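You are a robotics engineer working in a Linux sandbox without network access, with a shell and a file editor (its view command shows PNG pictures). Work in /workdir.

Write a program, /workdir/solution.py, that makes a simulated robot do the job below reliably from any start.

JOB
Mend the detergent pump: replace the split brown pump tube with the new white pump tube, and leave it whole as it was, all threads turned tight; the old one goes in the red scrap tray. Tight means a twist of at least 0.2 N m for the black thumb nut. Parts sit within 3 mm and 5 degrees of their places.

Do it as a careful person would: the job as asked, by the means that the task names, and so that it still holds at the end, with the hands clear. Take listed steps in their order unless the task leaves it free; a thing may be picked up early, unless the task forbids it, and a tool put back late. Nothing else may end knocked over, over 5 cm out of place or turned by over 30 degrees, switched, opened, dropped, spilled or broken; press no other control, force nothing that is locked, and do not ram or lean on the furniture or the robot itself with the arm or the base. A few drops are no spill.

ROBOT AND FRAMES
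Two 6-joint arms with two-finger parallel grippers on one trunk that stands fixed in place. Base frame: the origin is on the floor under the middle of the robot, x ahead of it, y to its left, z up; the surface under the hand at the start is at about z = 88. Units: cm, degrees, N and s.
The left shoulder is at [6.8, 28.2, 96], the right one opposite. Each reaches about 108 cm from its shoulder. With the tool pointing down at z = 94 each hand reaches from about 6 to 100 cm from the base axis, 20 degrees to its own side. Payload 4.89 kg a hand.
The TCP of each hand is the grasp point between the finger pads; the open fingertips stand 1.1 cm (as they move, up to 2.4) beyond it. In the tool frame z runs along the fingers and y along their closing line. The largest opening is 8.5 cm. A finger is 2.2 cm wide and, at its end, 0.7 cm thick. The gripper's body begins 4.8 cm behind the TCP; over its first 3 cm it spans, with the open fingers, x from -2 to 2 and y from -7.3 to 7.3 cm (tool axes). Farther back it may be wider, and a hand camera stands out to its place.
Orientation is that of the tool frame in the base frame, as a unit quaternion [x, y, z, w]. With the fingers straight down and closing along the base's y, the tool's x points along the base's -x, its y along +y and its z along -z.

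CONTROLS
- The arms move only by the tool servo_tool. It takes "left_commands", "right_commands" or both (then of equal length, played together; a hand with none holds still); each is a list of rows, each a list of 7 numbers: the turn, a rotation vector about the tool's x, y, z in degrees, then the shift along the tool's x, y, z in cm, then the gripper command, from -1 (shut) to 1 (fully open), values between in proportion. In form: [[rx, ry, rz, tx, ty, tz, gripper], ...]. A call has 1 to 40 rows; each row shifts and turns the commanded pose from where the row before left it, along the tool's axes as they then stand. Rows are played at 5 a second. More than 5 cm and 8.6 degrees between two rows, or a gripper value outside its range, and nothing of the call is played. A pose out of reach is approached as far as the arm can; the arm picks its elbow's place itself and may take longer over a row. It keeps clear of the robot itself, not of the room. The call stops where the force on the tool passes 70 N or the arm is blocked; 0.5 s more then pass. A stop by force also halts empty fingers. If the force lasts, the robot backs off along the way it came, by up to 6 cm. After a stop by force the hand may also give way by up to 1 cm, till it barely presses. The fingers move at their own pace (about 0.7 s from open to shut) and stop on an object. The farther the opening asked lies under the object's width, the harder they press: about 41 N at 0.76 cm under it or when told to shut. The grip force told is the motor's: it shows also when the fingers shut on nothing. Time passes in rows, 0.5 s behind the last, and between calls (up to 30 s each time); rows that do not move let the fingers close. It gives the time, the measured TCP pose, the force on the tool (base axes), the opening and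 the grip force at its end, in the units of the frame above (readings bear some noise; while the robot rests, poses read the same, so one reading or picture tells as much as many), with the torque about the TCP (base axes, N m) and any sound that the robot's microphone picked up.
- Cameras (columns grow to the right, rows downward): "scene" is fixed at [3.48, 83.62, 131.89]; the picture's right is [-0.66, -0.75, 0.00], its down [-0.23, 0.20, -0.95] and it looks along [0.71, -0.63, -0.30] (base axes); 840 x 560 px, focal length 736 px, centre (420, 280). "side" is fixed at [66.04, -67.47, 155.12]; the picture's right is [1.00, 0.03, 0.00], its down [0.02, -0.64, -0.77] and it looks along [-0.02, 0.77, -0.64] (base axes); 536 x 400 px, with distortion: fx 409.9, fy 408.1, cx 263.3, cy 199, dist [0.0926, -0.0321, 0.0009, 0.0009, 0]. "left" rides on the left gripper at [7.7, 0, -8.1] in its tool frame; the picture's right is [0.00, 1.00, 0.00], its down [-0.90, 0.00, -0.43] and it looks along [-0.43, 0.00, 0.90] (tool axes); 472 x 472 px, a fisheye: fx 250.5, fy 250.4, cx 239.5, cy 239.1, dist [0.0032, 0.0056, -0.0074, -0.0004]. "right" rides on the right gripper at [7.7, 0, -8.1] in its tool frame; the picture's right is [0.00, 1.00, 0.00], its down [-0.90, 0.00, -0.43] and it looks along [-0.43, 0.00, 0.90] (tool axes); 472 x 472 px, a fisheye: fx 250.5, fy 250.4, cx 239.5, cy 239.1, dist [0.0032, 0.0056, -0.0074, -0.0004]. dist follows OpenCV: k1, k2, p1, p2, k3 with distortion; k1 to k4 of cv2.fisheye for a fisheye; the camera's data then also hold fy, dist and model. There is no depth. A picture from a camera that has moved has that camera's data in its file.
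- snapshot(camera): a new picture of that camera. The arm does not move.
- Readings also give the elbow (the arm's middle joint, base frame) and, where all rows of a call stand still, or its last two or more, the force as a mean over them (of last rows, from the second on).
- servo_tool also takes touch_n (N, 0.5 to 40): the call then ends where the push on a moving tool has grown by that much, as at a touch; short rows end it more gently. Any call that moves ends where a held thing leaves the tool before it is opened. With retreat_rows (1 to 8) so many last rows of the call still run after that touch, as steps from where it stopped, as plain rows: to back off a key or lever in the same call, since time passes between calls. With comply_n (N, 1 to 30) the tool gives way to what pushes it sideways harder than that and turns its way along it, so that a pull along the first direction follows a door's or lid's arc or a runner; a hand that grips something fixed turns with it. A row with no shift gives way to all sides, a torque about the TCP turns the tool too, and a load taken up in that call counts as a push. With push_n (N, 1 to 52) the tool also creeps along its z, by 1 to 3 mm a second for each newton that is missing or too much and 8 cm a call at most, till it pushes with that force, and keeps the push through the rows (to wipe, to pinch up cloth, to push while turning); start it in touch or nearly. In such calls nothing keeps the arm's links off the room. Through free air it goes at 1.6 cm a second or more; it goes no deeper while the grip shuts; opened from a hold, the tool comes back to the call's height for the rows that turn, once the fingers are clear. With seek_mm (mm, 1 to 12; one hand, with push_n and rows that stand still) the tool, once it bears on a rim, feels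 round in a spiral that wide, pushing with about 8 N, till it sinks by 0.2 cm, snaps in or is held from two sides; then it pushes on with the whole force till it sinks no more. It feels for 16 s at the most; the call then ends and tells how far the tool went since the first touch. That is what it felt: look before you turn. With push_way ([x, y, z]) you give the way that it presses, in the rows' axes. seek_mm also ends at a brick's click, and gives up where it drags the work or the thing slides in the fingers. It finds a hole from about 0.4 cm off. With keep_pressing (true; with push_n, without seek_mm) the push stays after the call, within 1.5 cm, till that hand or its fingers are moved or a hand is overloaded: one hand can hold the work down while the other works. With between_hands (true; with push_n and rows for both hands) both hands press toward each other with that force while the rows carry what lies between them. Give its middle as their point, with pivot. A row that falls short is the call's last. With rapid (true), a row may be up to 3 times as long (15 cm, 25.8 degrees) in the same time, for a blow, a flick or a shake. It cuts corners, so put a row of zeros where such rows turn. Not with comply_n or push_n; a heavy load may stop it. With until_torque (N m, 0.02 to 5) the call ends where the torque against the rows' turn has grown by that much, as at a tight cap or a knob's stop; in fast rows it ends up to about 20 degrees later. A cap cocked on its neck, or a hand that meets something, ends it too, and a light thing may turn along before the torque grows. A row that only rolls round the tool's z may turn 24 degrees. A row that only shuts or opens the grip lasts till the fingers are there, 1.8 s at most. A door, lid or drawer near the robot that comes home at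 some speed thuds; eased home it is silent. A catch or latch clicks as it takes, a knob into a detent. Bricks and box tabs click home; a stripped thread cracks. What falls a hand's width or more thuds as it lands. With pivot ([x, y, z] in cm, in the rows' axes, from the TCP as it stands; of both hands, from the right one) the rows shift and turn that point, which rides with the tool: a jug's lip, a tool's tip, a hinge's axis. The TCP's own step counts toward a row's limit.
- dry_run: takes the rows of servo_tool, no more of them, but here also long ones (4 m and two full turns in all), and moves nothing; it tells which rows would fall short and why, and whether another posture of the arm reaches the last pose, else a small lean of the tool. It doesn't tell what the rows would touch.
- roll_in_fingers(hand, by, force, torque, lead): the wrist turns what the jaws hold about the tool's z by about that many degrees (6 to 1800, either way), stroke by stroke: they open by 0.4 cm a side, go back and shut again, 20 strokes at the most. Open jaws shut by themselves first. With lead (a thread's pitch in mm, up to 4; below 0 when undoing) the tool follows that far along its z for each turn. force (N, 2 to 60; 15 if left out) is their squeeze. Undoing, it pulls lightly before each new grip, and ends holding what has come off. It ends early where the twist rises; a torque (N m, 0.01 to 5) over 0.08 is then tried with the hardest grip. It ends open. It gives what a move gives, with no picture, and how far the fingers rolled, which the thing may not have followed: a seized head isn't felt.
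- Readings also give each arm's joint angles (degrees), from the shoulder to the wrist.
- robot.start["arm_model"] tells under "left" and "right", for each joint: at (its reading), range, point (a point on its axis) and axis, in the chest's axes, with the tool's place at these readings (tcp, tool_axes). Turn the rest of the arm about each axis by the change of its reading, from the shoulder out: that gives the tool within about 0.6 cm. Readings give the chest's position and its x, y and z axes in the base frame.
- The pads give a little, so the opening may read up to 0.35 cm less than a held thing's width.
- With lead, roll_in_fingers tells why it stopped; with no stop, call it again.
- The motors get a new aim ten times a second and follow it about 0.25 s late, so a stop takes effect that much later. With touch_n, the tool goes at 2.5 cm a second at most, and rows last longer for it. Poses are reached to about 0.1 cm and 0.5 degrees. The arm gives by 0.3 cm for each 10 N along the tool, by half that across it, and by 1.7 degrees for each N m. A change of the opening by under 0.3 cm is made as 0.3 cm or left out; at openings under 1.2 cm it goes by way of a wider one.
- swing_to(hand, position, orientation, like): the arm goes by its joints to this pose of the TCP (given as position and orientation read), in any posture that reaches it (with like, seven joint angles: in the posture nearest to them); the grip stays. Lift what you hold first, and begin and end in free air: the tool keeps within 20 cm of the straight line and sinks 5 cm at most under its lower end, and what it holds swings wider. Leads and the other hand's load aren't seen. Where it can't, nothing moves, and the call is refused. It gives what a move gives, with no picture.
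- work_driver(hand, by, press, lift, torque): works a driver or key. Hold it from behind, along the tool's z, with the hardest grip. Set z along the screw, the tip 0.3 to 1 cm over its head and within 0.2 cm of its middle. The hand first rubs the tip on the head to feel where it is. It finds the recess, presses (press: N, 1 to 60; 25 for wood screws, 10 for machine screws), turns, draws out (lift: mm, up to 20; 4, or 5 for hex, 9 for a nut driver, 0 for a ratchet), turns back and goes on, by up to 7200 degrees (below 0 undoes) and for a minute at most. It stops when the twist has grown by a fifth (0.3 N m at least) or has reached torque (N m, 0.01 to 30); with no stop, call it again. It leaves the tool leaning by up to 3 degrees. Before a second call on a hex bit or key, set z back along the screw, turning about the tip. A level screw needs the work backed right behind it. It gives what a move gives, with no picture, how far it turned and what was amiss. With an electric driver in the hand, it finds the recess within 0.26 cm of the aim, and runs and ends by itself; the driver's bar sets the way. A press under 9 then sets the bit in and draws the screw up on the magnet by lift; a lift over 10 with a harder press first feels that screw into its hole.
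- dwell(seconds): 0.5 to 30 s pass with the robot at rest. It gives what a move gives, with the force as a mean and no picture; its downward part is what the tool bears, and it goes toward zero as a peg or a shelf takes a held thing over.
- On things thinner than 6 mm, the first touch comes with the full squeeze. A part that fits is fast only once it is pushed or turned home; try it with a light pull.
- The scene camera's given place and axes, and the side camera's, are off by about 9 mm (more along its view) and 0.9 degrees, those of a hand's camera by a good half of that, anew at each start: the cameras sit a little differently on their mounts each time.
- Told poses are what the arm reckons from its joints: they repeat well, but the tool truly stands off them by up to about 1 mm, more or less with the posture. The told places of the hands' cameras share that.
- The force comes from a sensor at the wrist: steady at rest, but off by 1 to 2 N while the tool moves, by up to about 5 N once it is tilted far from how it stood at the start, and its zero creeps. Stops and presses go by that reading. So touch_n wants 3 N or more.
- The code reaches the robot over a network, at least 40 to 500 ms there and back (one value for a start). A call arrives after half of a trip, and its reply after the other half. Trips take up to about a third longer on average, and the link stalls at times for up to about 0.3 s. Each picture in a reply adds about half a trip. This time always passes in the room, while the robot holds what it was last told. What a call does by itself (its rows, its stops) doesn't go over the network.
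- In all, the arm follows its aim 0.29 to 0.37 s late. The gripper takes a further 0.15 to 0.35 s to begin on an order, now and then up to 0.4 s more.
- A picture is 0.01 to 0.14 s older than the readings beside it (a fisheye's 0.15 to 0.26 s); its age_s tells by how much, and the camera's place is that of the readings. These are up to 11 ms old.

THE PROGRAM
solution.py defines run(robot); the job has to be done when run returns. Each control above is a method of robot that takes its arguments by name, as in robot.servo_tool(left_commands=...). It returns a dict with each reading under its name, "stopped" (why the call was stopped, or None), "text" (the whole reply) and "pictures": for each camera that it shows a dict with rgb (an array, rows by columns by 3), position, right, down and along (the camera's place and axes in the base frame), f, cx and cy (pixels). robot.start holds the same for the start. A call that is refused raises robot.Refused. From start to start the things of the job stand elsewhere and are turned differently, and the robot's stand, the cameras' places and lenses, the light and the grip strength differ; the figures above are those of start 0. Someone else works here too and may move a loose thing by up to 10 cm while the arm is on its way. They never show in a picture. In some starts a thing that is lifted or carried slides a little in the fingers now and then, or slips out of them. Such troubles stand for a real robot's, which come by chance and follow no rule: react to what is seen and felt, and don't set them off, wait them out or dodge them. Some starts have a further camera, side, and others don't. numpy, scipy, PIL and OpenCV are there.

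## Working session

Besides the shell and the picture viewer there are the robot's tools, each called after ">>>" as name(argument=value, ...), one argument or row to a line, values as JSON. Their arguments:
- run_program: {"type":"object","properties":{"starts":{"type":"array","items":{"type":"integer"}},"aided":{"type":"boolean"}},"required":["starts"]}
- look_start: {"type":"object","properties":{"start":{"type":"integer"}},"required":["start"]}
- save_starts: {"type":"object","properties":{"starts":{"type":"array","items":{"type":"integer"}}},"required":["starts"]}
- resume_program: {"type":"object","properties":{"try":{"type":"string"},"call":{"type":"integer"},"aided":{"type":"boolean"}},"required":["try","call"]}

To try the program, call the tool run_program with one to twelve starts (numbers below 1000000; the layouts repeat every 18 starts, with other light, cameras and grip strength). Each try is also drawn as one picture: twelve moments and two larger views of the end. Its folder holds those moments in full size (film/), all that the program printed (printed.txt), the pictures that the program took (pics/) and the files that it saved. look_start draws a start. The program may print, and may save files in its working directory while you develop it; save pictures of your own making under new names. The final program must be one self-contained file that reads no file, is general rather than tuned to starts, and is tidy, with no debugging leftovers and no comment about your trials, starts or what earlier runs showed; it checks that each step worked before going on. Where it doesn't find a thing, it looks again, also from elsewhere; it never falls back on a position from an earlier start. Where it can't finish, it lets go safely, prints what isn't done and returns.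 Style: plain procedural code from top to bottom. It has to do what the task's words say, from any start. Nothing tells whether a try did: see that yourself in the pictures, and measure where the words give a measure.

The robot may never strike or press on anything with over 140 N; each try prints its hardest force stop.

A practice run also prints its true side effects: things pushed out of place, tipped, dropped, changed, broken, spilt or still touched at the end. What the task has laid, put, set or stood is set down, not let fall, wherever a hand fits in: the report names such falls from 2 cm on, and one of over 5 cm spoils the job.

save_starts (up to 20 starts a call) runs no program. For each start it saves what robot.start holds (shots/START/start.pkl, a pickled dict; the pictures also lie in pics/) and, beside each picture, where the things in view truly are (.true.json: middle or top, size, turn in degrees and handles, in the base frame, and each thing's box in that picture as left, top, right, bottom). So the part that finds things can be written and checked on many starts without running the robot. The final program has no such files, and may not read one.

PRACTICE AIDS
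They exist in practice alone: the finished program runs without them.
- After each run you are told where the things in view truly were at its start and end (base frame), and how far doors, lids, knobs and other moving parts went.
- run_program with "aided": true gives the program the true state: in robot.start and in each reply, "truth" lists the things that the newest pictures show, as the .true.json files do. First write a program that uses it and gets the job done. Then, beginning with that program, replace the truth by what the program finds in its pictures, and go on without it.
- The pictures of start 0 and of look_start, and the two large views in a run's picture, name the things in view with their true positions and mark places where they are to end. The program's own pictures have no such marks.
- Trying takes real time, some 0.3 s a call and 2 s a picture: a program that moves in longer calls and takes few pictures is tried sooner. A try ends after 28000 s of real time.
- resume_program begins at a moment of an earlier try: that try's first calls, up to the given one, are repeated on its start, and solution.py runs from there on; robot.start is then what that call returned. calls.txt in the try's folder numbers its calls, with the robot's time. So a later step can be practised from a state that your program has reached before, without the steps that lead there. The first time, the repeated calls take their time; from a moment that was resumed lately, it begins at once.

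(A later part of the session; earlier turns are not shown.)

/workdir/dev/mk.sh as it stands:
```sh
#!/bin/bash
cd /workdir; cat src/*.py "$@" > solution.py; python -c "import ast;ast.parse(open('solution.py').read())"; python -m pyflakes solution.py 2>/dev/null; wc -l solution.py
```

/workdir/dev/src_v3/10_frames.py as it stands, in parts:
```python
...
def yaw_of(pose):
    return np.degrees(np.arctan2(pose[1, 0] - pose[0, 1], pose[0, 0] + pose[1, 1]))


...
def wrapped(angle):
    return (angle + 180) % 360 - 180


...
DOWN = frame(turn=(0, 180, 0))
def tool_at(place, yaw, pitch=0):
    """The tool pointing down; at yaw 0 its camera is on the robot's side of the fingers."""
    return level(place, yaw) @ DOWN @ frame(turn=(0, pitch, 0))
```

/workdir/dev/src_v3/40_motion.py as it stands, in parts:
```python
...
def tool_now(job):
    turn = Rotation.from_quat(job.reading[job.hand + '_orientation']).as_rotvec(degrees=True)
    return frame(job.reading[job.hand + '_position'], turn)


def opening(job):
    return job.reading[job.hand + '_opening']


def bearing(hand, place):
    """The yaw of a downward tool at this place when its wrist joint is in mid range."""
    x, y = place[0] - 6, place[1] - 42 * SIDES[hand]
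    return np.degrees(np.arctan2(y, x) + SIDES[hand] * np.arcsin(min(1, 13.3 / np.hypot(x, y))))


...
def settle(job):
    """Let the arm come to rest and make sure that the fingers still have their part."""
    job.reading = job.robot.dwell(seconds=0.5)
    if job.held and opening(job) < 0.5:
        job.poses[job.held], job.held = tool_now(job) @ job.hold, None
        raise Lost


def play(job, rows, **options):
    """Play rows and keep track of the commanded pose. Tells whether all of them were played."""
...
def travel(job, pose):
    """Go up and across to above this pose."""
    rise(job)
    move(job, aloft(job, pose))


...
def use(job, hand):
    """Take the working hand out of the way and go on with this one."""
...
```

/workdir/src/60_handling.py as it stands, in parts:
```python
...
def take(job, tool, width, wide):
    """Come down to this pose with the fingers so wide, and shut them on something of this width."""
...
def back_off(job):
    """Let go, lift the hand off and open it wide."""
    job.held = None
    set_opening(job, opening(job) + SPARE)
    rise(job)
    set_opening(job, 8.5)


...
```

>>> run_program(
  starts=[105,106,107,101,96,97],
)

```text
start 105: the program ran to its end; ended at 1129 s after 432 calls; force stops 0; side effects: none; picture: runs/029_start105/film.png
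truly, at the start (base frame, cm): detergent pump middle [69.5, 15.0, 92.5], turned -69.0 degrees; new white pump tube middle [72.2, 49.8, 90.3], turned 123.0 degrees; pump rotor middle [71.6, 15.8, 94.8], turned -69.0 degrees; clear pump cover middle [71.6, 15.8, 96.3], turned -69.0 degrees; black thumb nut middle [69.7, 20.6, 96.3], turned -69.0 degrees; black thumb nut middle [73.4, 10.9, 96.3], turned -69.0 degrees; split brown pump tube middle [70.3, 15.3, 94.9], turned -69.0 degrees; red scrap tray top [78.4, -18.9, 88.4], turned -67.0 degrees; spares board middle [77.2, 43.3, 88.4], turned -80.0 degrees; red scrap tray middle [78.4, -18.9, 89.4], turned -67.0 degrees
truly, at the end (base frame, cm): detergent pump middle [69.5, 15.0, 92.5], turned -69.0 degrees; new white pump tube middle [70.4, 15.4, 94.9], turned -69.0 degrees; pump rotor middle [71.6, 15.8, 94.8], turned -69.0 degrees; clear pump cover middle [71.6, 15.8, 96.3], turned -69.0 degrees; black thumb nut middle [69.7, 20.6, 96.3], turned 174.0 degrees; black thumb nut middle [73.4, 10.9, 96.3], turned 156.0 degrees; split brown pump tube middle [78.5, -18.3, 90.1], turned 8.0 degrees; red scrap tray top [78.4, -18.9, 88.4], turned -67.0 degrees; fork drawer middle [59.6, 44.3, 73.7], slid to 0.0 (shut 0.0, open 36.8); test kit drawer middle [59.5, -54.2, 73.8], slid to 0.0 (shut 0.0, open 36.8); hardness meter middle [74.7, -47.3, 88.9], turned -93.0 degrees; hardness meter power button middle [74.3, -55.4, 90.2], slid to -0.0 (shut 0.0, open 0.4)
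truly, parts that move: fork drawer slides from 0 (shut) to 368 (open) mm: 0 at the start, 0 to 0 on the way, 0 at the end; hardness meter power button slides from 0 (shut) to 4 (open) mm: -0 at the start, -0 to -0 on the way, -0 at the end; probe thermometer power button slides from 0 (shut) to 4 (open) mm: -0 at the start, -0 to -0 on the way, -0 at the end; test kit drawer slides from 0 (shut) to 368 (open) mm: 0 at the start, 0 to 0 on the way, 0 at the end; spoon drawer slides from 0 (shut) to 368 (open) mm: 0 at the start, 0 to 0 on the way, 0 at the end
The pump is mended.

start 106: the program ran to its end; ended at 1046 s after 436 calls; force stops 0; side effects: none; picture: runs/029_start106/film.png
truly, at the start (base frame, cm): detergent pump middle [77.1, 12.6, 92.5], turned -122.0 degrees; new white pump tube middle [70.5, 30.2, 90.5], turned -176.0 degrees; pump rotor middle [79.0, 11.4, 94.8], turned -122.0 degrees; clear pump cover middle [79.0, 11.4, 96.3], turned -122.0 degrees; black thumb nut middle [81.7, 15.8, 96.3], turned -122.0 degrees; black thumb nut middle [76.2, 7.0, 96.3], turned -122.0 degrees; split brown pump tube middle [77.8, 12.1, 94.9], turned -122.0 degrees; red scrap tray top [68.0, -32.3, 88.4], turned -100.0 degrees; red scrap tray middle [68.0, -32.3, 89.4], turned -100.0 degrees; spoon drawer middle [54.6, -15.0, 73.7], slid to 0.0 (shut 0.0, open 36.8)
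truly, at the end (base frame, cm): detergent pump middle [77.1, 12.5, 92.5], turned -122.0 degrees; new white pump tube middle [77.9, 12.1, 94.9], turned -122.0 degrees; pump rotor middle [79.0, 11.3, 94.8], turned -122.0 degrees; clear pump cover middle [79.0, 11.3, 96.3], turned -122.0 degrees; black thumb nut middle [81.7, 15.8, 96.3], turned 119.0 degrees; black thumb nut middle [76.2, 7.0, 96.3], turned 111.0 degrees; split brown pump tube middle [68.0, -32.9, 90.1], turned 177.0 degrees; red scrap tray top [68.0, -32.3, 88.4], turned -100.0 degrees; red scrap tray middle [68.0, -32.3, 89.4], turned -100.0 degrees; fork drawer middle [54.6, 34.3, 73.7], slid to 0.0 (shut 0.0, open 36.8); spares board middle [71.9, 35.6, 88.4], turned -86.0 degrees; hardness meter middle [69.7, -57.3, 88.9], turned -93.0 degrees; hardness meter power button middle [69.3, -65.4, 90.2], slid to -0.0 (shut 0.0, open 0.4)
truly, parts that move: spoon drawer slides from 0 (shut) to 368 (open) mm: 0 at the start, 0 to 0 on the way, 0 at the end; fork drawer slides from 0 (shut) to 368 (open) mm: 0 at the start, 0 to 0 on the way, 0 at the end; hardness meter power button slides from 0 (shut) to 4 (open) mm: -0 at the start, -0 to -0 on the way, -0 at the end; probe thermometer power button slides from 0 (shut) to 4 (open) mm: -0 at the start, -0 to -0 on the way, -0 at the end
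The pump is mended.

start 107: the program ran to its end; ended at 1000 s after 432 calls; force stops 0; side effects: none; picture: runs/029_start107/film.png
truly, at the start (base frame, cm): detergent pump middle [63.0, -2.8, 92.5], turned -65.0 degrees; new white pump tube middle [70.3, 31.4, 90.3], turned -21.0 degrees; pump rotor middle [65.0, -1.8, 94.8], turned -65.0 degrees; clear pump cover middle [65.0, -1.8, 96.3], turned -65.0 degrees; black thumb nut middle [62.8, 2.9, 96.3], turned -65.0 degrees; black thumb nut middle [67.2, -6.6, 96.3], turned -65.0 degrees; split brown pump tube middle [63.8, -2.4, 94.9], turned -65.0 degrees; red scrap tray top [61.9, -25.4, 88.4], turned -59.0 degrees; red scrap tray middle [61.9, -25.4, 89.4], turned -59.0 degrees; spares board middle [63.9, 35.7, 88.4], turned -76.0 degrees; beaker middle [80.0, -46.0, 93.5], turned -90.0 degrees
truly, at the end (base frame, cm): detergent pump middle [63.0, -2.7, 92.5], turned -65.0 degrees; new white pump tube middle [63.8, -2.3, 94.9], turned -65.0 degrees; pump rotor middle [65.1, -1.8, 94.8], turned -65.0 degrees; clear pump cover middle [65.1, -1.8, 96.3], turned -65.0 degrees; black thumb nut middle [62.8, 3.0, 96.3], turned -176.0 degrees; black thumb nut middle [67.2, -6.5, 96.3], turned -172.0 degrees; split brown pump tube middle [62.1, -24.7, 90.1], turned 4.0 degrees; red scrap tray top [61.9, -25.4, 88.4], turned -59.0 degrees; spares board middle [63.9, 35.7, 88.4], turned -76.0 degrees; red scrap tray middle [61.9, -25.4, 89.4], turned -59.0 degrees; fork drawer middle [44.6, 34.3, 73.7], slid to 0.0 (shut 0.0, open 36.8); hardness meter middle [59.7, -57.3, 88.9], turned -93.0 degrees; hardness meter power button middle [59.3, -65.4, 90.2], slid to -0.0 (shut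 0.0, open 0.4); test kit drawer middle [44.4, -64.2, 73.8], slid to 0.0 (shut 0.0, open 36.8); probe thermometer middle [67.7, -57.3, 88.9], turned -86.0 degrees; spoon drawer middle [44.6, -15.0, 73.7], slid to 0.0 (shut 0.0, open 36.8)
truly, parts that move: fork drawer slides from 0 (shut) to 368 (open) mm: 0 at the start, 0 to 0 on the way, 0 at the end; hardness meter power button slides from 0 (shut) to 4 (open) mm: -0 at the start, -0 to -0 on the way, -0 at the end; probe thermometer power button slides from 0 (shut) to 4 (open) mm: -0 at the start, -0 to -0 on the way, -0 at the end; spoon drawer slides from 0 (shut) to 368 (open) mm: 0 at the start, 0 to 0 on the way, 0 at the end; test kit drawer slides from 0 (shut) to 368 (open) mm: 0 at the start, 0 to 0 on the way, 0 at the end
The pump is mended.

start 101: the program ran to its end; ended at 1083 s after 432 calls; force stops 0; side effects: none; picture: runs/029_start101/film.png
truly, at the start (base frame, cm): detergent pump middle [67.0, 10.1, 92.5], turned -140.0 degrees; new white pump tube middle [70.4, 37.6, 90.5], turned 121.0 degrees; pump rotor middle [68.4, 8.4, 94.8], turned -140.0 degrees; clear pump cover middle [68.4, 8.4, 96.3], turned -140.0 degrees; black thumb nut middle [72.4, 11.7, 96.3], turned -140.0 degrees; black thumb nut middle [64.4, 5.1, 96.3], turned -140.0 degrees; split brown pump tube middle [67.5, 9.4, 94.9], turned -140.0 degrees; red scrap tray top [77.4, -21.7, 88.4], turned -75.0 degrees; spares board middle [75.6, 33.8, 88.4], turned -104.0 degrees; fork drawer middle [54.6, 34.3, 73.7], slid to 0.0 (shut 0.0, open 36.8); red scrap tray middle [77.4, -21.7, 89.4], turned -75.0 degrees
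truly, at the end (base frame, cm): detergent pump middle [66.9, 10.0, 92.5], turned -141.0 degrees; new white pump tube middle [67.5, 9.2, 94.9], turned -141.0 degrees; pump rotor middle [68.3, 8.2, 94.8], turned -141.0 degrees; clear pump cover middle [68.4, 8.3, 96.3], turned -141.0 degrees; black thumb nut middle [72.4, 11.5, 96.3], turned 118.0 degrees; black thumb nut middle [64.3, 5.0, 96.3], turned 111.0 degrees; split brown pump tube middle [77.6, -22.4, 90.1], turned -175.0 degrees; red scrap tray top [77.4, -21.7, 88.4], turned -75.0 degrees; fork drawer middle [54.6, 34.3, 73.7], slid to 0.0 (shut 0.0, open 36.8); hardness meter middle [69.7, -57.3, 88.9], turned -93.0 degrees; spares board middle [75.6, 33.8, 88.4], turned -104.0 degrees; hardness meter power button middle [69.3, -65.4, 90.2], slid to -0.0 (shut 0.0, open 0.4)
truly, parts that move: fork drawer slides from 0 (shut) to 368 (open) mm: 0 at the start, 0 to 0 on the way, 0 at the end; hardness meter power button slides from 0 (shut) to 4 (open) mm: -0 at the start, -0 to -0 on the way, -0 at the end; probe thermometer power button slides from 0 (shut) to 4 (open) mm: -0 at the start, -0 to -0 on the way, -0 at the end; spoon drawer slides from 0 (shut) to 368 (open) mm: 0 at the start, 0 to 0 on the way, 0 at the end
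The pump is mended.

start 96: the program ran to its end; ended at 1170 s after 479 calls; force stops 0; side effects: none; picture: runs/029_start96/film.png
truly, at the start (base frame, cm): detergent pump middle [77.5, 1.3, 92.5], turned -118.0 degrees; new white pump tube middle [74.7, 26.6, 90.5], turned 56.0 degrees; pump rotor middle [79.5, 0.3, 94.8], turned -118.0 degrees; clear pump cover middle [79.5, 0.3, 96.3], turned -118.0 degrees; black thumb nut middle [81.9, 4.8, 96.3], turned -118.0 degrees; black thumb nut middle [77.0, -4.3, 96.3], turned -118.0 degrees; split brown pump tube middle [78.3, 0.9, 94.9], turned -118.0 degrees; red scrap tray top [69.1, -38.3, 88.4], turned -58.0 degrees; spares board middle [68.2, 29.8, 88.4], turned -84.0 degrees; red scrap tray middle [69.1, -38.3, 89.4], turned -58.0 degrees; fork drawer middle [54.6, 29.3, 73.7], slid to 0.0 (shut 0.0, open 36.8)
truly, at the end (base frame, cm): detergent pump middle [77.5, 1.2, 92.5], turned -119.0 degrees; new white pump tube middle [78.3, 0.8, 94.9], turned -119.0 degrees; pump rotor middle [79.4, 0.1, 94.8], turned -119.0 degrees; clear pump cover middle [79.5, 0.2, 96.3], turned -119.0 degrees; black thumb nut middle [82.0, 4.7, 96.3], turned 114.0 degrees; black thumb nut middle [76.9, -4.4, 96.3], turned 125.0 degrees; split brown pump tube middle [69.3, -39.1, 90.1], turned 171.0 degrees; red scrap tray top [69.1, -38.3, 88.4], turned -58.0 degrees; red scrap tray middle [69.1, -38.3, 89.4], turned -58.0 degrees; spares board middle [68.2, 29.8, 88.4], turned -84.0 degrees; fork drawer middle [54.6, 29.3, 73.7], slid to 0.0 (shut 0.0, open 36.8); spoon drawer middle [54.6, -20.0, 73.7], slid to 0.0 (shut 0.0, open 36.8)
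truly, parts that move: fork drawer slides from 0 (shut) to 368 (open) mm: 0 at the start, 0 to 0 on the way, 0 at the end; hardness meter power button slides from 0 (shut) to 4 (open) mm: -0 at the start, -0 to -0 on the way, -0 at the end; spoon drawer slides from 0 (shut) to 368 (open) mm: 0 at the start, 0 to 0 on the way, 0 at the end; probe thermometer power button slides from 0 (shut) to 4 (open) mm: -0 at the start, -0 to -0 on the way, -0 at the end
The pump is mended.

start 97: the program ran to its end; ended at 1145 s after 432 calls; force stops 0; side effects: none; picture: runs/029_start97/film.png
truly, at the start (base frame, cm): detergent pump middle [63.0, 25.4, 92.5], turned -33.0 degrees; new white pump tube middle [67.5, 43.0, 90.2], turned 96.0 degrees; pump rotor middle [64.2, 27.2, 94.8], turned -33.0 degrees; clear pump cover middle [64.2, 27.2, 96.3], turned -33.0 degrees; black thumb nut middle [59.9, 30.1, 96.3], turned -33.0 degrees; black thumb nut middle [68.6, 24.4, 96.3], turned -33.0 degrees; split brown pump tube middle [63.5, 26.1, 94.9], turned -33.0 degrees; red scrap tray top [64.5, -19.5, 88.4], turned -118.0 degrees; spares board middle [72.5, 50.8, 88.4], turned -84.0 degrees; detergent pump leaflet middle [95.0, 52.0, 101.3], turned -96.0 degrees; fork drawer middle [49.6, 49.3, 73.7], slid to 0.0 (shut 0.0, open 36.8)
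truly, at the end (base frame, cm): detergent pump middle [63.1, 25.4, 92.5], turned -33.0 degrees; new white pump tube middle [63.6, 26.1, 94.9], turned -33.0 degrees; pump rotor middle [64.3, 27.2, 94.8], turned -33.0 degrees; clear pump cover middle [64.4, 27.2, 96.3], turned -33.0 degrees; black thumb nut middle [59.9, 30.1, 96.3], turned -135.0 degrees; black thumb nut middle [68.6, 24.4, 96.3], turned -154.0 degrees; split brown pump tube middle [64.5, -18.8, 90.1], turned 9.0 degrees; red scrap tray top [64.5, -19.5, 88.4], turned -118.0 degrees; hardness meter middle [64.7, -42.3, 88.9], turned -93.0 degrees; hardness meter power button middle [64.3, -50.4, 90.2], slid to -0.0 (shut 0.0, open 0.4); test kit drawer middle [49.5, -49.2, 73.8], slid to 0.0 (shut 0.0, open 36.8); fork drawer middle [49.6, 49.3, 73.7], slid to 0.0 (shut 0.0, open 36.8); red scrap tray middle [64.5, -19.5, 89.4], turned -118.0 degrees; probe thermometer middle [72.7, -42.3, 88.9], turned -86.0 degrees; probe thermometer power button middle [73.2, -50.4, 90.2], slid to -0.0 (shut 0.0, open 0.4); spares board middle [72.5, 50.8, 88.4], turned -84.0 degrees
truly, parts that move: fork drawer slides from 0 (shut) to 368 (open) mm: 0 at the start, 0 to 0 on the way, 0 at the end; hardness meter power button slides from 0 (shut) to 4 (open) mm: -0 at the start, -0 to -0 on the way, -0 at the end; probe thermometer power button slides from 0 (shut) to 4 (open) mm: -0 at the start, -0 to -0 on the way, -0 at the end; spoon drawer slides from 0 (shut) to 368 (open) mm: 0 at the start, 0 to 0 on the way, 0 at the end; test kit drawer slides from 0 (shut) to 368 (open) mm: 0 at the start, 0 to 0 on the way, 0 at the end
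The pump is mended.
```

View /workdir/runs/029_start97/film.png

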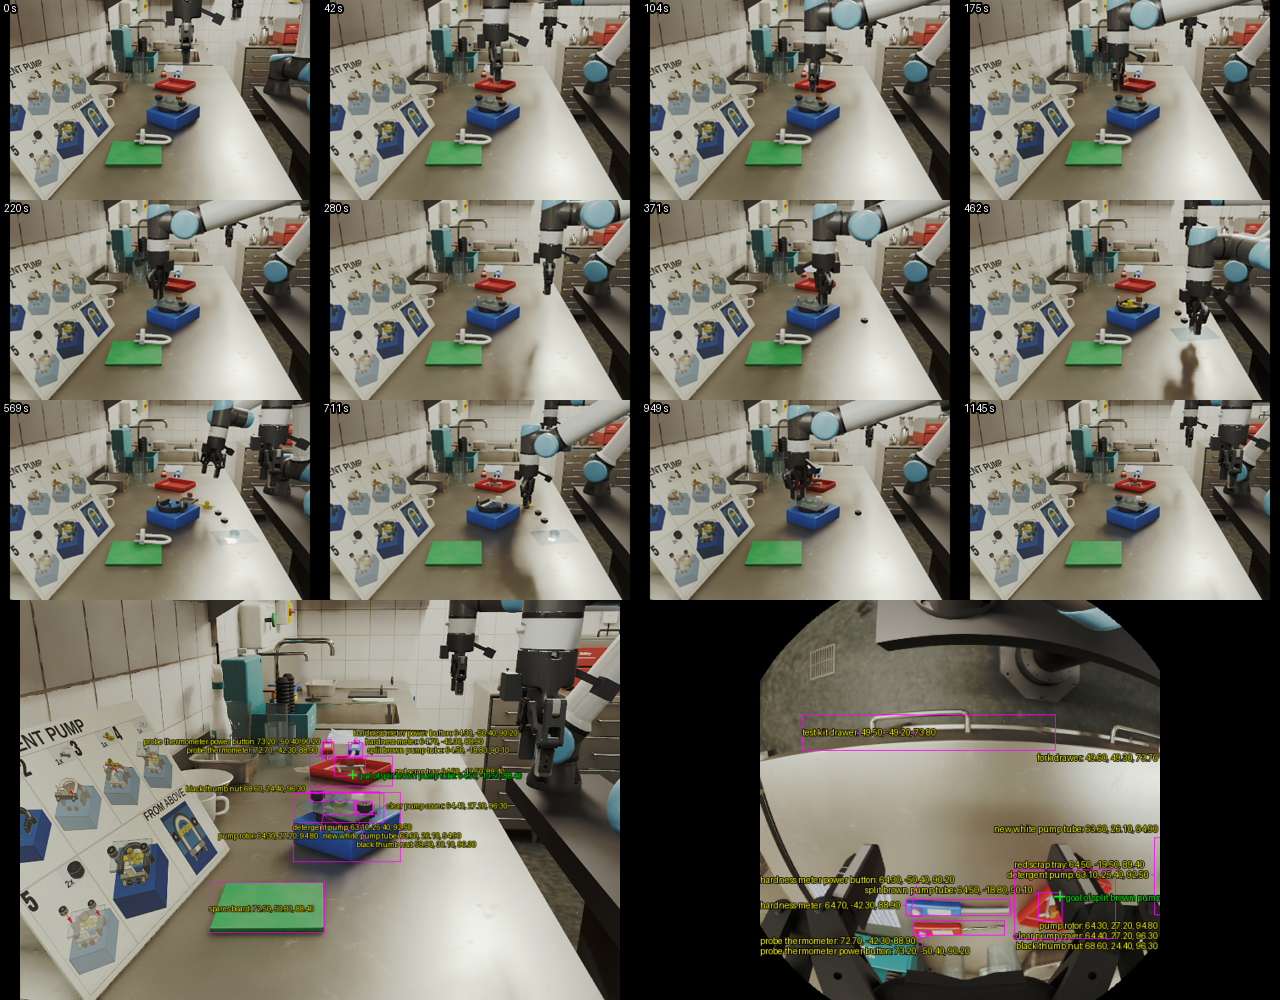

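```bash
cd /workdir; cp solution.py dev/final_v1.py; ls runs/029_start97 runs/029_start97/film; ls runs/029_start97/pics | wc -l; tail -32 runs/029_start97/calls.txt | cut -c1-220
```

```text
runs/029_start97:
calls.txt
film
film.png
pics
printed.txt
solution.py

runs/029_start97/film:
00_0s.png
01_42s.png
02_104s.png
03_175s.png
04_220s.png
05_280s.png
06_371s.png
07_462s.png
08_569s.png
09_711s.png
10_949s.png
11_1145s.png
116
401 1026.0 s servo_tool
402 1029.9 s servo_tool
403 1031.6 s servo_tool
404 1035.5 s servo_tool
405 1037.2 s servo_tool
406 1041.0 s servo_tool
407 1042.7 s servo_tool
408 1046.6 s servo_tool
409 1048.3 s servo_tool
410 1052.2 s servo_tool
411 1053.8 s servo_tool
412 1057.7 s servo_tool
413 1059.4 s servo_tool
414 1063.5 s servo_tool
415 1065.1 s servo_tool
416 1069.0 s servo_tool
417 1070.7 s servo_tool
418 1074.6 s servo_tool
419 1076.3 s servo_tool
420 1080.2 s servo_tool
421 1082.0 s servo_tool
422 1085.9 s servo_tool
423 1124.5 s roll_in_fingers
424 1126.2 s servo_tool
425 1127.7 s servo_tool
426 1129.6 s servo_tool
427 1131.2 s servo_tool
428 1132.7 s dwell
429 1133.1 s snapshot
430 1140.9 s servo_tool
431 1142.2 s servo_tool
432 1144.8 s servo_tool
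```

```bash
cd /workdir; cat > dev/probe.py <<'EOF'


def run(robot):
    np.set_printoptions(precision=2, suppress=True)
    job = SimpleNamespace(robot=robot, reading=robot.dwell(seconds=0.5), hand='left', grip=1.0, held=None, hold=None, mounts={}, poses={})
    job.aim = tool_now(job)
    def nuts():
        return sorted([t for t in robot.snapshot(camera='scene')['truth'] if t['name'] == 'black thumb nut'], key=lambda t: t['centre'][0])
    for k, t in enumerate(nuts()):
        c = np.array(t['centre'])
        tool = tool_at(c + (0, 0, 1.9), bearing('left', c))
        travel(job, tool)
        take(job, tool, 2.6, 4.2)
        job.reading = robot.dwell(seconds=1)
        zero = job.reading['left_wrist_torque'][2]
        print('nut', c, 'yaw', t['yaw'], 'opening', opening(job))
        for n in range(16):
            play(job, [[0, 0, -0.4 if n < 8 else -3, 0, 0, 0, -1]])
            job.reading = robot.dwell(seconds=0.5)
            s = ' undo %d tool %.2f torque %.3f' % (n, yaw_of(tool_now(job) @ DOWN), job.reading['left_wrist_torque'][2] - zero)
            if n % 2: s += ' nut yaw %s' % nuts()[k]['yaw']
            print(s)
        back_off(job)
EOF
dev/mk.sh dev/probe.py
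```

```text
1291 solution.py
```

>>> resume_program(
  try="029_start97",
  call=432,
  aided=true,
)

```text
start 97: the program ran to its end; ended at 1281 s after 100 calls; force stops 0; side effects: none; picture: runs/030_start97/film.png
truly, at the start (base frame, cm): detergent pump middle [63.0, 25.4, 92.5], turned -33.0 degrees; new white pump tube middle [67.5, 43.0, 90.2], turned 96.0 degrees; pump rotor middle [64.2, 27.2, 94.8], turned -33.0 degrees; clear pump cover middle [64.2, 27.2, 96.3], turned -33.0 degrees; black thumb nut middle [59.9, 30.1, 96.3], turned -33.0 degrees; black thumb nut middle [68.6, 24.4, 96.3], turned -33.0 degrees; split brown pump tube middle [63.5, 26.1, 94.9], turned -33.0 degrees; red scrap tray top [64.5, -19.5, 88.4], turned -118.0 degrees; spares board middle [72.5, 50.8, 88.4], turned -84.0 degrees; detergent pump leaflet middle [95.0, 52.0, 101.3], turned -96.0 degrees; fork drawer middle [49.6, 49.3, 73.7], slid to 0.0 (shut 0.0, open 36.8)
truly, at the end (base frame, cm): detergent pump middle [63.1, 25.5, 92.5], turned -33.0 degrees; new white pump tube middle [63.6, 26.3, 94.9], turned -33.0 degrees; pump rotor middle [64.3, 27.4, 94.8], turned -33.0 degrees; clear pump cover middle [64.4, 27.3, 96.3], turned -33.0 degrees; black thumb nut middle [59.9, 30.1, 96.3], turned -128.0 degrees; black thumb nut middle [68.6, 24.5, 96.3], turned -135.0 degrees; split brown pump tube middle [64.5, -18.8, 90.1], turned 9.0 degrees; red scrap tray top [64.5, -19.5, 88.4], turned -118.0 degrees; coffee cup middle [91.8, 20.3, 91.3], turned -148.0 degrees; spares board middle [72.5, 50.8, 88.4], turned -84.0 degrees; hardness meter middle [64.7, -42.3, 88.9], turned -93.0 degrees; hardness meter power button middle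 [64.3, -50.4, 90.2], slid to -0.0 (shut 0.0, open 0.4); cutlery pot middle [102.5, 21.0, 94.5], turned -90.0 degrees; soup bowl middle [97.5, 5.5, 90.7], turned 64.0 degrees; test kit drawer middle [49.5, -49.2, 73.8], slid to 0.0 (shut 0.0, open 36.8); detergent pump leaflet middle [95.0, 52.0, 101.3], turned -96.0 degrees
truly, parts that move: fork drawer slides from 0 (shut) to 368 (open) mm: 0 at the start, 0 to 0 on the way, 0 at the end; hardness meter power button slides from 0 (shut) to 4 (open) mm: -0 at the start, -0 to -0 on the way, -0 at the end; probe thermometer power button slides from 0 (shut) to 4 (open) mm: -0 at the start, -0 to -0 on the way, -0 at the end; spoon drawer slides from 0 (shut) to 368 (open) mm: 0 at the start, 0 to 0 on the way, 0 at the end; test kit drawer slides from 0 (shut) to 368 (open) mm: 0 at the start, 0 to 0 on the way, 0 at the end
nut [59.9 30.1 96.3] yaw -135.0 opening 2.66
 undo 0 tool 1.72 torque 0.190
 undo 1 tool 2.18 torque -0.090 nut yaw -135.0
 undo 2 tool 2.75 torque 0.110
 undo 3 tool 3.21 torque 0.150 nut yaw -134.0
 undo 4 tool 3.32 torque 0.050
 undo 5 tool 3.78 torque -0.030 nut yaw -134.0
 undo 6 tool 4.36 torque 0.120
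 undo 7 tool 4.47 torque 0.040 nut yaw -134.0
 undo 8 tool 7.68 torque -0.040
 undo 9 tool 10.91 torque 0.010 nut yaw -133.0
 undo 10 tool 13.67 torque 0.270
 undo 11 tool 16.91 torque 0.320 nut yaw -133.0
 undo 12 tool 19.81 torque 0.310
 undo 13 tool 22.84 torque 0.190 nut yaw -134.0
 undo 14 tool 25.54 torque 0.110
 undo 15 tool 28.60 torque 0.020 nut yaw -129.0
nut [68.6 24.4 96.3] yaw -154.0 opening 2.59
 undo 0 tool -3.09 torque 0.110
 undo 1 tool -2.75 torque 0.070 nut yaw -154.0
 undo 2 tool -2.29 torque 0.040
 undo 3 tool -1.83 torque 0.190 nut yaw -155.0
 undo 4 tool -1.26 torque 0.100
 undo 5 tool -1.26 torque 0.070 nut yaw -156.0
 undo 6 tool -0.92 torque 0.030
 undo 7 tool -0.46 torque 0.090 nut yaw -156.0
 undo 8 tool 2.06 torque -0.260
 undo 9 tool 5.04 torque -0.340 nut yaw -154.0
 undo 10 tool 7.91 torque -0.200
 undo 11 tool 11.02 torque -0.160 nut yaw -148.0
 undo 12 tool 14.14 torque -0.400
 undo 13 tool 17.02 torque -0.240 nut yaw -142.0
 undo 14 tool 20.28 torque -0.320
 undo 15 tool 23.18 torque -0.220 nut yaw -136.0
```

```bash
cd /workdir; for r in 024_start14 024_start2 024_start3 024_start8 025_start6 025_start12 028_start22; do echo == $r; grep "roll_" runs/$r/dev.txt | cut -c1-420; done; ls dev
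```

```text
== 024_start14
      #366 t866 roll_ {'by': 900, 'force': 40, 'torque': 0.35, 'lead': 1.0} p[73.22, 6.04, 97.95] F[1.6, -1.9, -0.6] T[0.3, 0.23, 0.0] op3.89 fingers rolled: 258.0; strokes: 4; stopped: the twist at the wrist rose to the torque asked for
      #423 t1019 roll_ {'by': 900, 'force': 40, 'torque': 0.35, 'lead': 1.0} p[67.59, 14.82, 98.27] F[0.9, -2.3, 0.0] T[0.33, 0.14, 0.0] op4.00 fingers rolled: 276.0; strokes: 4; stopped: the twist at the wrist rose to the torque asked for
== 024_start2
      #361 t792 roll_ {'by': 900, 'force': 40, 'torque': 0.35, 'lead': 1.0} p[77.66, 17.81, 98.27] F[-1.0, 0.9, 0.3] T[-0.12, -0.12, 0.02] op3.81 fingers rolled: 272.0; strokes: 4; stopped: the twist at the wrist rose to the torque asked for
      #418 t941 roll_ {'by': 900, 'force': 40, 'torque': 0.35, 'lead': 1.0} p[84.64, 25.58, 98.23] F[-0.1, 0.2, 0.0] T[-0.04, 0.01, 0.0] op3.81 fingers rolled: 279.0; strokes: 4; stopped: the twist at the wrist rose to the torque asked for
== 024_start3
      #411 t975 roll_ {'by': 900, 'force': 40, 'torque': 0.35, 'lead': 1.0} p[80.73, 1.13, 98.27] F[-0.2, -0.2, -0.7] T[0.05, -0.02, -0.02] op3.80 fingers rolled: 281.0; strokes: 4; stopped: the twist at the wrist rose to the torque asked for
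      #468 t1124 roll_ {'by': 900, 'force': 40, 'torque': 0.35, 'lead': 1.0} p[86.84, 9.6, 98.33] F[-0.1, -0.1, -0.6] T[0.03, -0.03, -0.02] op3.80 fingers rolled: 281.0; strokes: 4; stopped: the twist at the wrist rose to the torque asked for
== 024_start8
      #406 t1003 roll_ {'by': 900, 'force': 40, 'torque': 0.35, 'lead': 1.0} p[83.82, 23.01, 98.35] F[0.6, 0.2, 0.0] T[-0.04, 0.06, 0.0] op3.80 fingers rolled: 284.0; strokes: 4; stopped: the twist at the wrist rose to the torque asked for
      #465 t1188 roll_ {'by': 900, 'force': 40, 'torque': 0.35, 'lead': 1.0} p[79.3, 32.91, 98.18] F[0.1, 0.2, 0.2] T[-0.03, -0.01, -0.01] op3.80 fingers rolled: 257.0; strokes: 4; stopped: the twist at the wrist rose to the torque asked for
== 025_start6
      #519 t1440 roll_ {'by': 900, 'force': 40, 'torque': 0.35, 'lead': 1.0} p[77.1, -4.31, 98.29] F[0.3, 0.4, 0.1] T[-0.04, 0.03, 0.01] op3.99 fingers rolled: 282.0; strokes: 4; stopped: the twist at the wrist rose to the torque asked for
      #576 t1603 roll_ {'by': 900, 'force': 40, 'torque': 0.35, 'lead': 1.0} p[82.01, 4.86, 98.38] F[0.2, 0.3, 0.3] T[-0.04, 0.01, 0.03] op3.88 fingers rolled: 274.0; strokes: 4; stopped: the twist at the wrist rose to the torque asked for
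== 025_start12
      #533 t1407 roll_ {'by': 900, 'force': 40, 'torque': 0.35, 'lead': 1.0} p[75.89, 17.36, 98.32] F[0.3, 0.2, 0.7] T[-0.05, 0.03, -0.07] op3.81 stops so far: 1, the hardest at 70 N; fingers rolled: 273.0; strokes: 4; stopped: the twist at the wrist rose to the torque asked for
      #590 t1566 roll_ {'by': 900, 'force': 40, 'torque': 0.35, 'lead': 1.0} p[75.82, 27.79, 98.36] F[0.3, 0.2, -0.1] T[-0.06, 0.0, -0.06] op4.00 stops so far: 1, the hardest at 70 N; fingers rolled: 273.0; strokes: 4; stopped: the twist at the wrist rose to the torque asked for
== 028_start22
      #259 t764 roll_ {'by': 900, 'force': 40, 'torque': 0.35, 'lead': 1.0} p[75.27, 20.85, 98.32] F[-0.1, 0.5, 0.5] T[-0.08, -0.04, -0.02] op3.81 fingers rolled: 254.0; strokes: 4; stopped: the twist at the wrist rose to the torque asked for
      #525 t1628 roll_ {'by': 900, 'force': 40, 'torque': 0.35, 'lead': 1.0} p[77.45, 31.1, 98.28] F[-0.3, 0.8, 0.0] T[-0.13, -0.05, -0.01] op3.81 fingers rolled: 279.0; strokes: 4; stopped: the twist at the wrist rose to the torque asked for
K16.pkl
app.pkl
b1.py
b2.py
b3.py
base.py
base2.py
bundle.npy
bundle.pkl
bundle.py
d1.py
dbg.py
e1.py
e10.py
e11.py
e12.py
e13.py
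e2.py
e3.py
e4.py
e5.py
e6.py
e7.py
e8.py
e9.py
final_v1.py
lg.py
lk.py
log.sh
logsheet.py
mk.sh
n1.py
n2.py
n3.py
n4.py
n5.py
n6.py
n7.py
n8.py
off.py
p1.py
p2.py
pr.sh
probe.py
r1.py
r10.py
r2.py
r3.py
r4.py
r5.py
r6.py
r7.py
r8.py
r9.py
reach.py
sheet.py
src_v1
src_v2
src_v3
sum.sh
t1.py
t2.py
t3.py
t4.py
t5.py
t6.py
t7.py
t8.py
tmp.py
tools_ov.py
vis0.py
vt.py
wrap.py
x1.py
x2.py
x2p.py
x3.py
x4.py
```

```bash
cd /workdir; cat > dev/probe.py <<'EOF'


def run(robot):
    np.set_printoptions(precision=2, suppress=True)
    job = SimpleNamespace(robot=robot, reading=robot.dwell(seconds=0.5), hand='left', grip=1.0, held=None, hold=None, mounts={}, poses={})
    job.aim = tool_now(job)
    def nuts():
        return sorted([t for t in robot.snapshot(camera='left')['truth'] if t['name'] == 'black thumb nut'], key=lambda t: t['centre'][0])
    def twist(n=5):
        ts = [robot.dwell(seconds=0.5)['left_wrist_torque'][2] for _ in range(n)]
        return np.mean(ts), np.std(ts)
    for c in ((59.9, 30.1, 96.3), (68.6, 24.4, 96.3)):
        c = np.array(c)
        tool = tool_at(c + (0, 0, 1.7), bearing('left', c) - 40)
        travel(job, tool)
        zero, s = twist()
        take(job, tool, 2.6, 4.2)
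        print('nut', c, 'free twist %.3f +- %.3f' % (zero, s), 'gripped %.3f +- %.3f' % twist(), 'opening', opening(job), job.reading['left_grip_force'], job.reading['left_force'])
        for by in [-8] * 12 + [8] * 15:
            ts = []
            for _ in range(2):
                play(job, [[0, 0, by / 8, 0, 0, 0, -1]] * 4)
                ts.append(job.reading['left_wrist_torque'][2] - zero)
            t = min(nuts(), key=lambda t: norm(c - t['centre']))
            m, s = twist(3)
            print(' %+d tool %.1f nut %s moving %s rest %.2f+-%.2f op %.2f F %s' % (by, yaw_of(tool_now(job) @ DOWN), t['yaw'], np.array(ts), m - zero, s, opening(job), job.reading['left_force']))
        back_off(job)
EOF
dev/mk.sh dev/probe.py
```

```text
1295 solution.py
```

>>> resume_program(
  try="029_start97",
  call=432,
  aided=true,
)

```text
start 97: the program crashed; ended at 1432 s after 191 calls; force stops 0; side effects: dp nut1 is still touched; picture: runs/031_start97/film.png
truly, at the start (base frame, cm): detergent pump middle [63.0, 25.4, 92.5], turned -33.0 degrees; new white pump tube middle [67.5, 43.0, 90.2], turned 96.0 degrees; pump rotor middle [64.2, 27.2, 94.8], turned -33.0 degrees; clear pump cover middle [64.2, 27.2, 96.3], turned -33.0 degrees; black thumb nut middle [59.9, 30.1, 96.3], turned -33.0 degrees; black thumb nut middle [68.6, 24.4, 96.3], turned -33.0 degrees; split brown pump tube middle [63.5, 26.1, 94.9], turned -33.0 degrees; red scrap tray top [64.5, -19.5, 88.4], turned -118.0 degrees; spares board middle [72.5, 50.8, 88.4], turned -84.0 degrees; detergent pump leaflet middle [95.0, 52.0, 101.3], turned -96.0 degrees; fork drawer middle [49.6, 49.3, 73.7], slid to 0.0 (shut 0.0, open 36.8)
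truly, at the end (base frame, cm): detergent pump middle [62.3, 25.1, 92.5], turned -43.0 degrees; new white pump tube middle [63.0, 25.8, 94.9], turned -43.0 degrees; pump rotor middle [63.9, 26.7, 94.8], turned -43.0 degrees; clear pump cover middle [63.9, 26.7, 96.3], turned -43.0 degrees; black thumb nut middle [60.0, 30.3, 96.3], turned -170.0 degrees; black thumb nut middle [67.6, 23.2, 96.3], turned -163.0 degrees; split brown pump tube middle [64.5, -18.8, 90.1], turned 9.0 degrees; red scrap tray top [64.5, -19.5, 88.4], turned -118.0 degrees; coffee cup middle [91.8, 20.3, 91.3], turned -148.0 degrees; spares board middle [72.5, 50.8, 88.4], turned -84.0 degrees; cutlery pot middle [102.5, 21.0, 94.5], turned -90.0 degrees; hardness meter middle [64.7, -42.3, 88.9], turned -93.0 degrees; hardness meter power button middle [64.3, -50.4, 90.2], slid to -0.0 (shut 0.0, open 0.4); soup bowl middle [97.5, 5.5, 90.7], turned 64.0 degrees; test kit drawer middle [49.5, -49.2, 73.8], slid to 0.0 (shut 0.0, open 36.8); detergent pump leaflet middle [95.0, 52.0, 101.3], turned -96.0 degrees
truly, parts that move: fork drawer slides from 0 (shut) to 368 (open) mm: 0 at the start, 0 to 0 on the way, 0 at the end; hardness meter power button slides from 0 (shut) to 4 (open) mm: -0 at the start, -0 to -0 on the way, -0 at the end; test kit drawer slides from 0 (shut) to 368 (open) mm: 0 at the start, 0 to 0 on the way, 0 at the end; probe thermometer power button slides from 0 (shut) to 4 (open) mm: -0 at the start, -0 to -0 on the way, -0 at the end; spoon drawer slides from 0 (shut) to 368 (open) mm: 0 at the start, 0 to 0 on the way, 0 at the end
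2  -0.14] rest -0.03+-0.09 op 2.48 F [0.3, -1.6, 0.0]
 -8 tool 1.4 nut -112.0 moving [-0.14 -0.15] rest 0.03+-0.05 op 2.48 F [-3.5, -3.9, 0.4]
 -8 tool 9.5 nut -103.0 moving [-0.07 -0.07] rest -0.05+-0.00 op 2.48 F [0.1, 0.6, -0.6]
 -8 tool 17.6 nut -95.0 moving [-0.07 -0.05] rest -0.04+-0.00 op 2.48 F [-0.2, 0.0, -0.1]
 -8 tool 25.8 nut -87.0 moving [-0.03 -0.04] rest -0.03+-0.00 op 2.48 F [0.2, 0.8, 0.0]
 -8 tool 33.4 nut -79.0 moving [-0.06 -0.04] rest -0.04+-0.00 op 2.48 F [0.0, -0.2, 0.1]
 -8 tool 41.5 nut -71.0 moving [-0.04 -0.01] rest 0.00+-0.01 op 2.48 F [0.2, 0.5, 1.0]
 -8 tool 49.4 nut -63.0 moving [-0.02 -0.03] rest -0.02+-0.00 op 2.48 F [0.2, -0.5, 0.1]
 -8 tool 57.6 nut -55.0 moving [-0.04 -0.04] rest -0.02+-0.00 op 2.48 F [0.4, -0.5, 0.0]
 +8 tool 49.8 nut -63.0 moving [0.02 0.01] rest 0.00+-0.01 op 2.48 F [0.5, 0.4, 0.3]
 +8 tool 41.8 nut -71.0 moving [0.02 0.01] rest -0.01+-0.00 op 2.48 F [-0.1, 0.0, -0.8]
 +8 tool 33.9 nut -79.0 moving [0.03 0.01] rest -0.01+-0.00 op 2.48 F [-0.2, 0.3, -0.4]
 +8 tool 25.8 nut -87.0 moving [0.03 0.01] rest 0.01+-0.00 op 2.48 F [0.1, 0.2, 0.2]
 +8 tool 17.9 nut -95.0 moving [0.02 0.03] rest 0.01+-0.00 op 2.48 F [-0.7, 0.2, -0.1]
 +8 tool 9.9 nut -103.0 moving [0.03 0.07] rest -0.01+-0.02 op 2.48 F [-0.2, -0.5, 0.4]
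 +8 tool 2.1 nut -111.0 moving [0.06 0.12] rest 0.02+-0.03 op 2.48 F [-2.0, -1.3, 0.2]
 +8 tool -5.7 nut -118.0 moving [0.   0.14] rest 0.01+-0.04 op 2.48 F [0.3, 1.1, -2.9]
 +8 tool -13.7 nut -126.0 moving [0.17 0.26] rest 0.04+-0.07 op 2.48 F [1.5, 0.0, -4.1]
 +8 tool -21.7 nut -133.0 moving [0.18 0.21] rest 0.09+-0.08 op 2.48 F [-1.6, -1.0, 0.1]
 +8 tool -29.5 nut -141.0 moving [0.34 0.43] rest 0.14+-0.04 op 2.52 F [1.8, 4.1, -2.1]
 +8 tool -37.2 nut -148.0 moving [0.31 0.42] rest 0.13+-0.05 op 2.52 F [-1.1, 2.4, -0.4]
 +8 tool -45.0 nut -155.0 moving [0.56 0.52] rest 0.28+-0.07 op 2.52 F [5.1, 3.5, -0.5]
 +8 tool -53.0 nut -162.0 moving [0.54 0.59] rest 0.23+-0.03 op 2.52 F [3.2, 0.2, -0.4]
 +8 tool -61.2 nut -169.0 moving [0.47 0.64] rest 0.35+-0.12 op 2.55 F [5.1, 1.0, -4.1]
Traceback (most recent call last):
  File "solution.py", line 1285, in run
    take(job, tool, 2.6, 4.2)
    ~~~~^^^^^^^^^^^^^^^^^^^^^
  File "solution.py", line 926, in take
    raise Lost
<run_path>.Lost
```

```bash
cd /workdir; cp dev/final_v1.py solution.py; head -14 runs/031_start97/printed.txt; cat dev/pr.sh; ls runs | head -40
```

```text
nut [59.9 30.1 96.3] free twist 0.010 +- 0.000 gripped 0.086 +- 0.041 opening 2.66 43.1 [-3.4, -3.7, 0.9]
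 -8 tool -30.3 nut -134.0 moving [-0.19 -0.09] rest 0.10+-0.03 op 2.59 F [-5.5, -2.7, 0.8]
 -8 tool -22.7 nut -134.0 moving [ 0.14 -0.07] rest 0.06+-0.06 op 2.48 F [1.0, 0.4, -0.6]
 -8 tool -14.8 nut -127.0 moving [-0.15 -0.08] rest -0.08+-0.01 op 2.48 F [-6.0, -0.8, 1.4]
 -8 tool -6.7 nut -120.0 moving [-0.2  -0.14] rest -0.03+-0.09 op 2.48 F [0.3, -1.6, 0.0]
 -8 tool 1.4 nut -112.0 moving [-0.14 -0.15] rest 0.03+-0.05 op 2.48 F [-3.5, -3.9, 0.4]
 -8 tool 9.5 nut -103.0 moving [-0.07 -0.07] rest -0.05+-0.00 op 2.48 F [0.1, 0.6, -0.6]
 -8 tool 17.6 nut -95.0 moving [-0.07 -0.05] rest -0.04+-0.00 op 2.48 F [-0.2, 0.0, -0.1]
 -8 tool 25.8 nut -87.0 moving [-0.03 -0.04] rest -0.03+-0.00 op 2.48 F [0.2, 0.8, 0.0]
 -8 tool 33.4 nut -79.0 moving [-0.06 -0.04] rest -0.04+-0.00 op 2.48 F [0.0, -0.2, 0.1]
 -8 tool 41.5 nut -71.0 moving [-0.04 -0.01] rest 0.00+-0.01 op 2.48 F [0.2, 0.5, 1.0]
 -8 tool 49.4 nut -63.0 moving [-0.02 -0.03] rest -0.02+-0.00 op 2.48 F [0.2, -0.5, 0.1]
 -8 tool 57.6 nut -55.0 moving [-0.04 -0.04] rest -0.02+-0.00 op 2.48 F [0.4, -0.5, 0.0]
 +8 tool 49.8 nut -63.0 moving [0.02 0.01] rest 0.00+-0.01 op 2.48 F [0.5, 0.4, 0.3]
#!/bin/bash
d=${1:-$(ls -d /workdir/runs/* | tail -1)}; echo $d; sed 's/| left joints allow[^|]*//; s/left_//g; s/| joint angles: \[[^]]*\]//; s/ pics \[\]//' $d/printed.txt | cut -c1-${2:-420}
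002_start0
003_start0
004_start0
005_start0
006_start0
008_start1
009_start0
010_start0
011_start0
012_start0
013_start0
014_start0
015_start0
016_start1
016_start2
016_start3
016_start4
016_start5
016_start6
017_start0
017_start5
018_start23
018_start4
019_start0
019_start4
020_start0
020_start1
021_start0
021_start23
022_start1
022_start4
023_start3
023_start5
023_start8
023_start9
024_start14
024_start2
024_start3
024_start8
025_start10
```

```bash
cd /workdir; cat > dev/probe.py <<'EOF'


def probe(job, steps):
    robot, h = job.robot, job.hand
    def truth(name):
        return [t for t in robot.snapshot(camera=h)['truth'] if t['name'] == name]
    def twist():
        return job.reading[h + '_wrist_torque'][2]
    for k in (0, 1):
        c = np.array(sorted(truth('black thumb nut'), key=lambda t: t['centre'][1])[k]['centre'])
        tool = tool_at(c + (0, 0, 1.8), bearing(h, c) - 20)
        travel(job, tool); settle(job); zero = twist()
        take(job, tool, 2.6, 4.2)
        out = []
        for by in steps:
            ts = []
            for _ in range(3):
                play(job, [[0, 0, by / 9, 0, 0, 0, -1]] * 3); ts.append(twist() - zero)
            tr = robot.snapshot(camera=h)['truth']
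            t = min([t for t in tr if t['name'] == 'black thumb nut'], key=lambda t: norm(c - t['centre']))
            p = [t for t in tr if t['name'] == 'detergent pump'][0]
            out.append('%.0f:%.2f' % (wrapped(t['yaw'] - p['yaw']), np.mean(ts)))
        print('PROBE nut', k, 'pump', p['yaw'], ' '.join(out))
        back_off(job)


def run(robot):
    job = SimpleNamespace(robot=robot, reading=robot.dwell(seconds=0.5), hand='left', grip=1.0, held=None, hold=None, mounts={}, poses={})
    job.aim = tool_now(job)
    use(job, 'right'); use(job, 'left')
    c = np.array([t for t in robot.start['truth'] if t['name'] == 'detergent pump'][0]['centre'])
    travel(job, tool_at(c + (0, 0, 12), bearing('left', c)))
    probe(job, [-9] * 7 + [9] * 8)
EOF
dev/mk.sh dev/probe.py
```

```text
1301 solution.py
```

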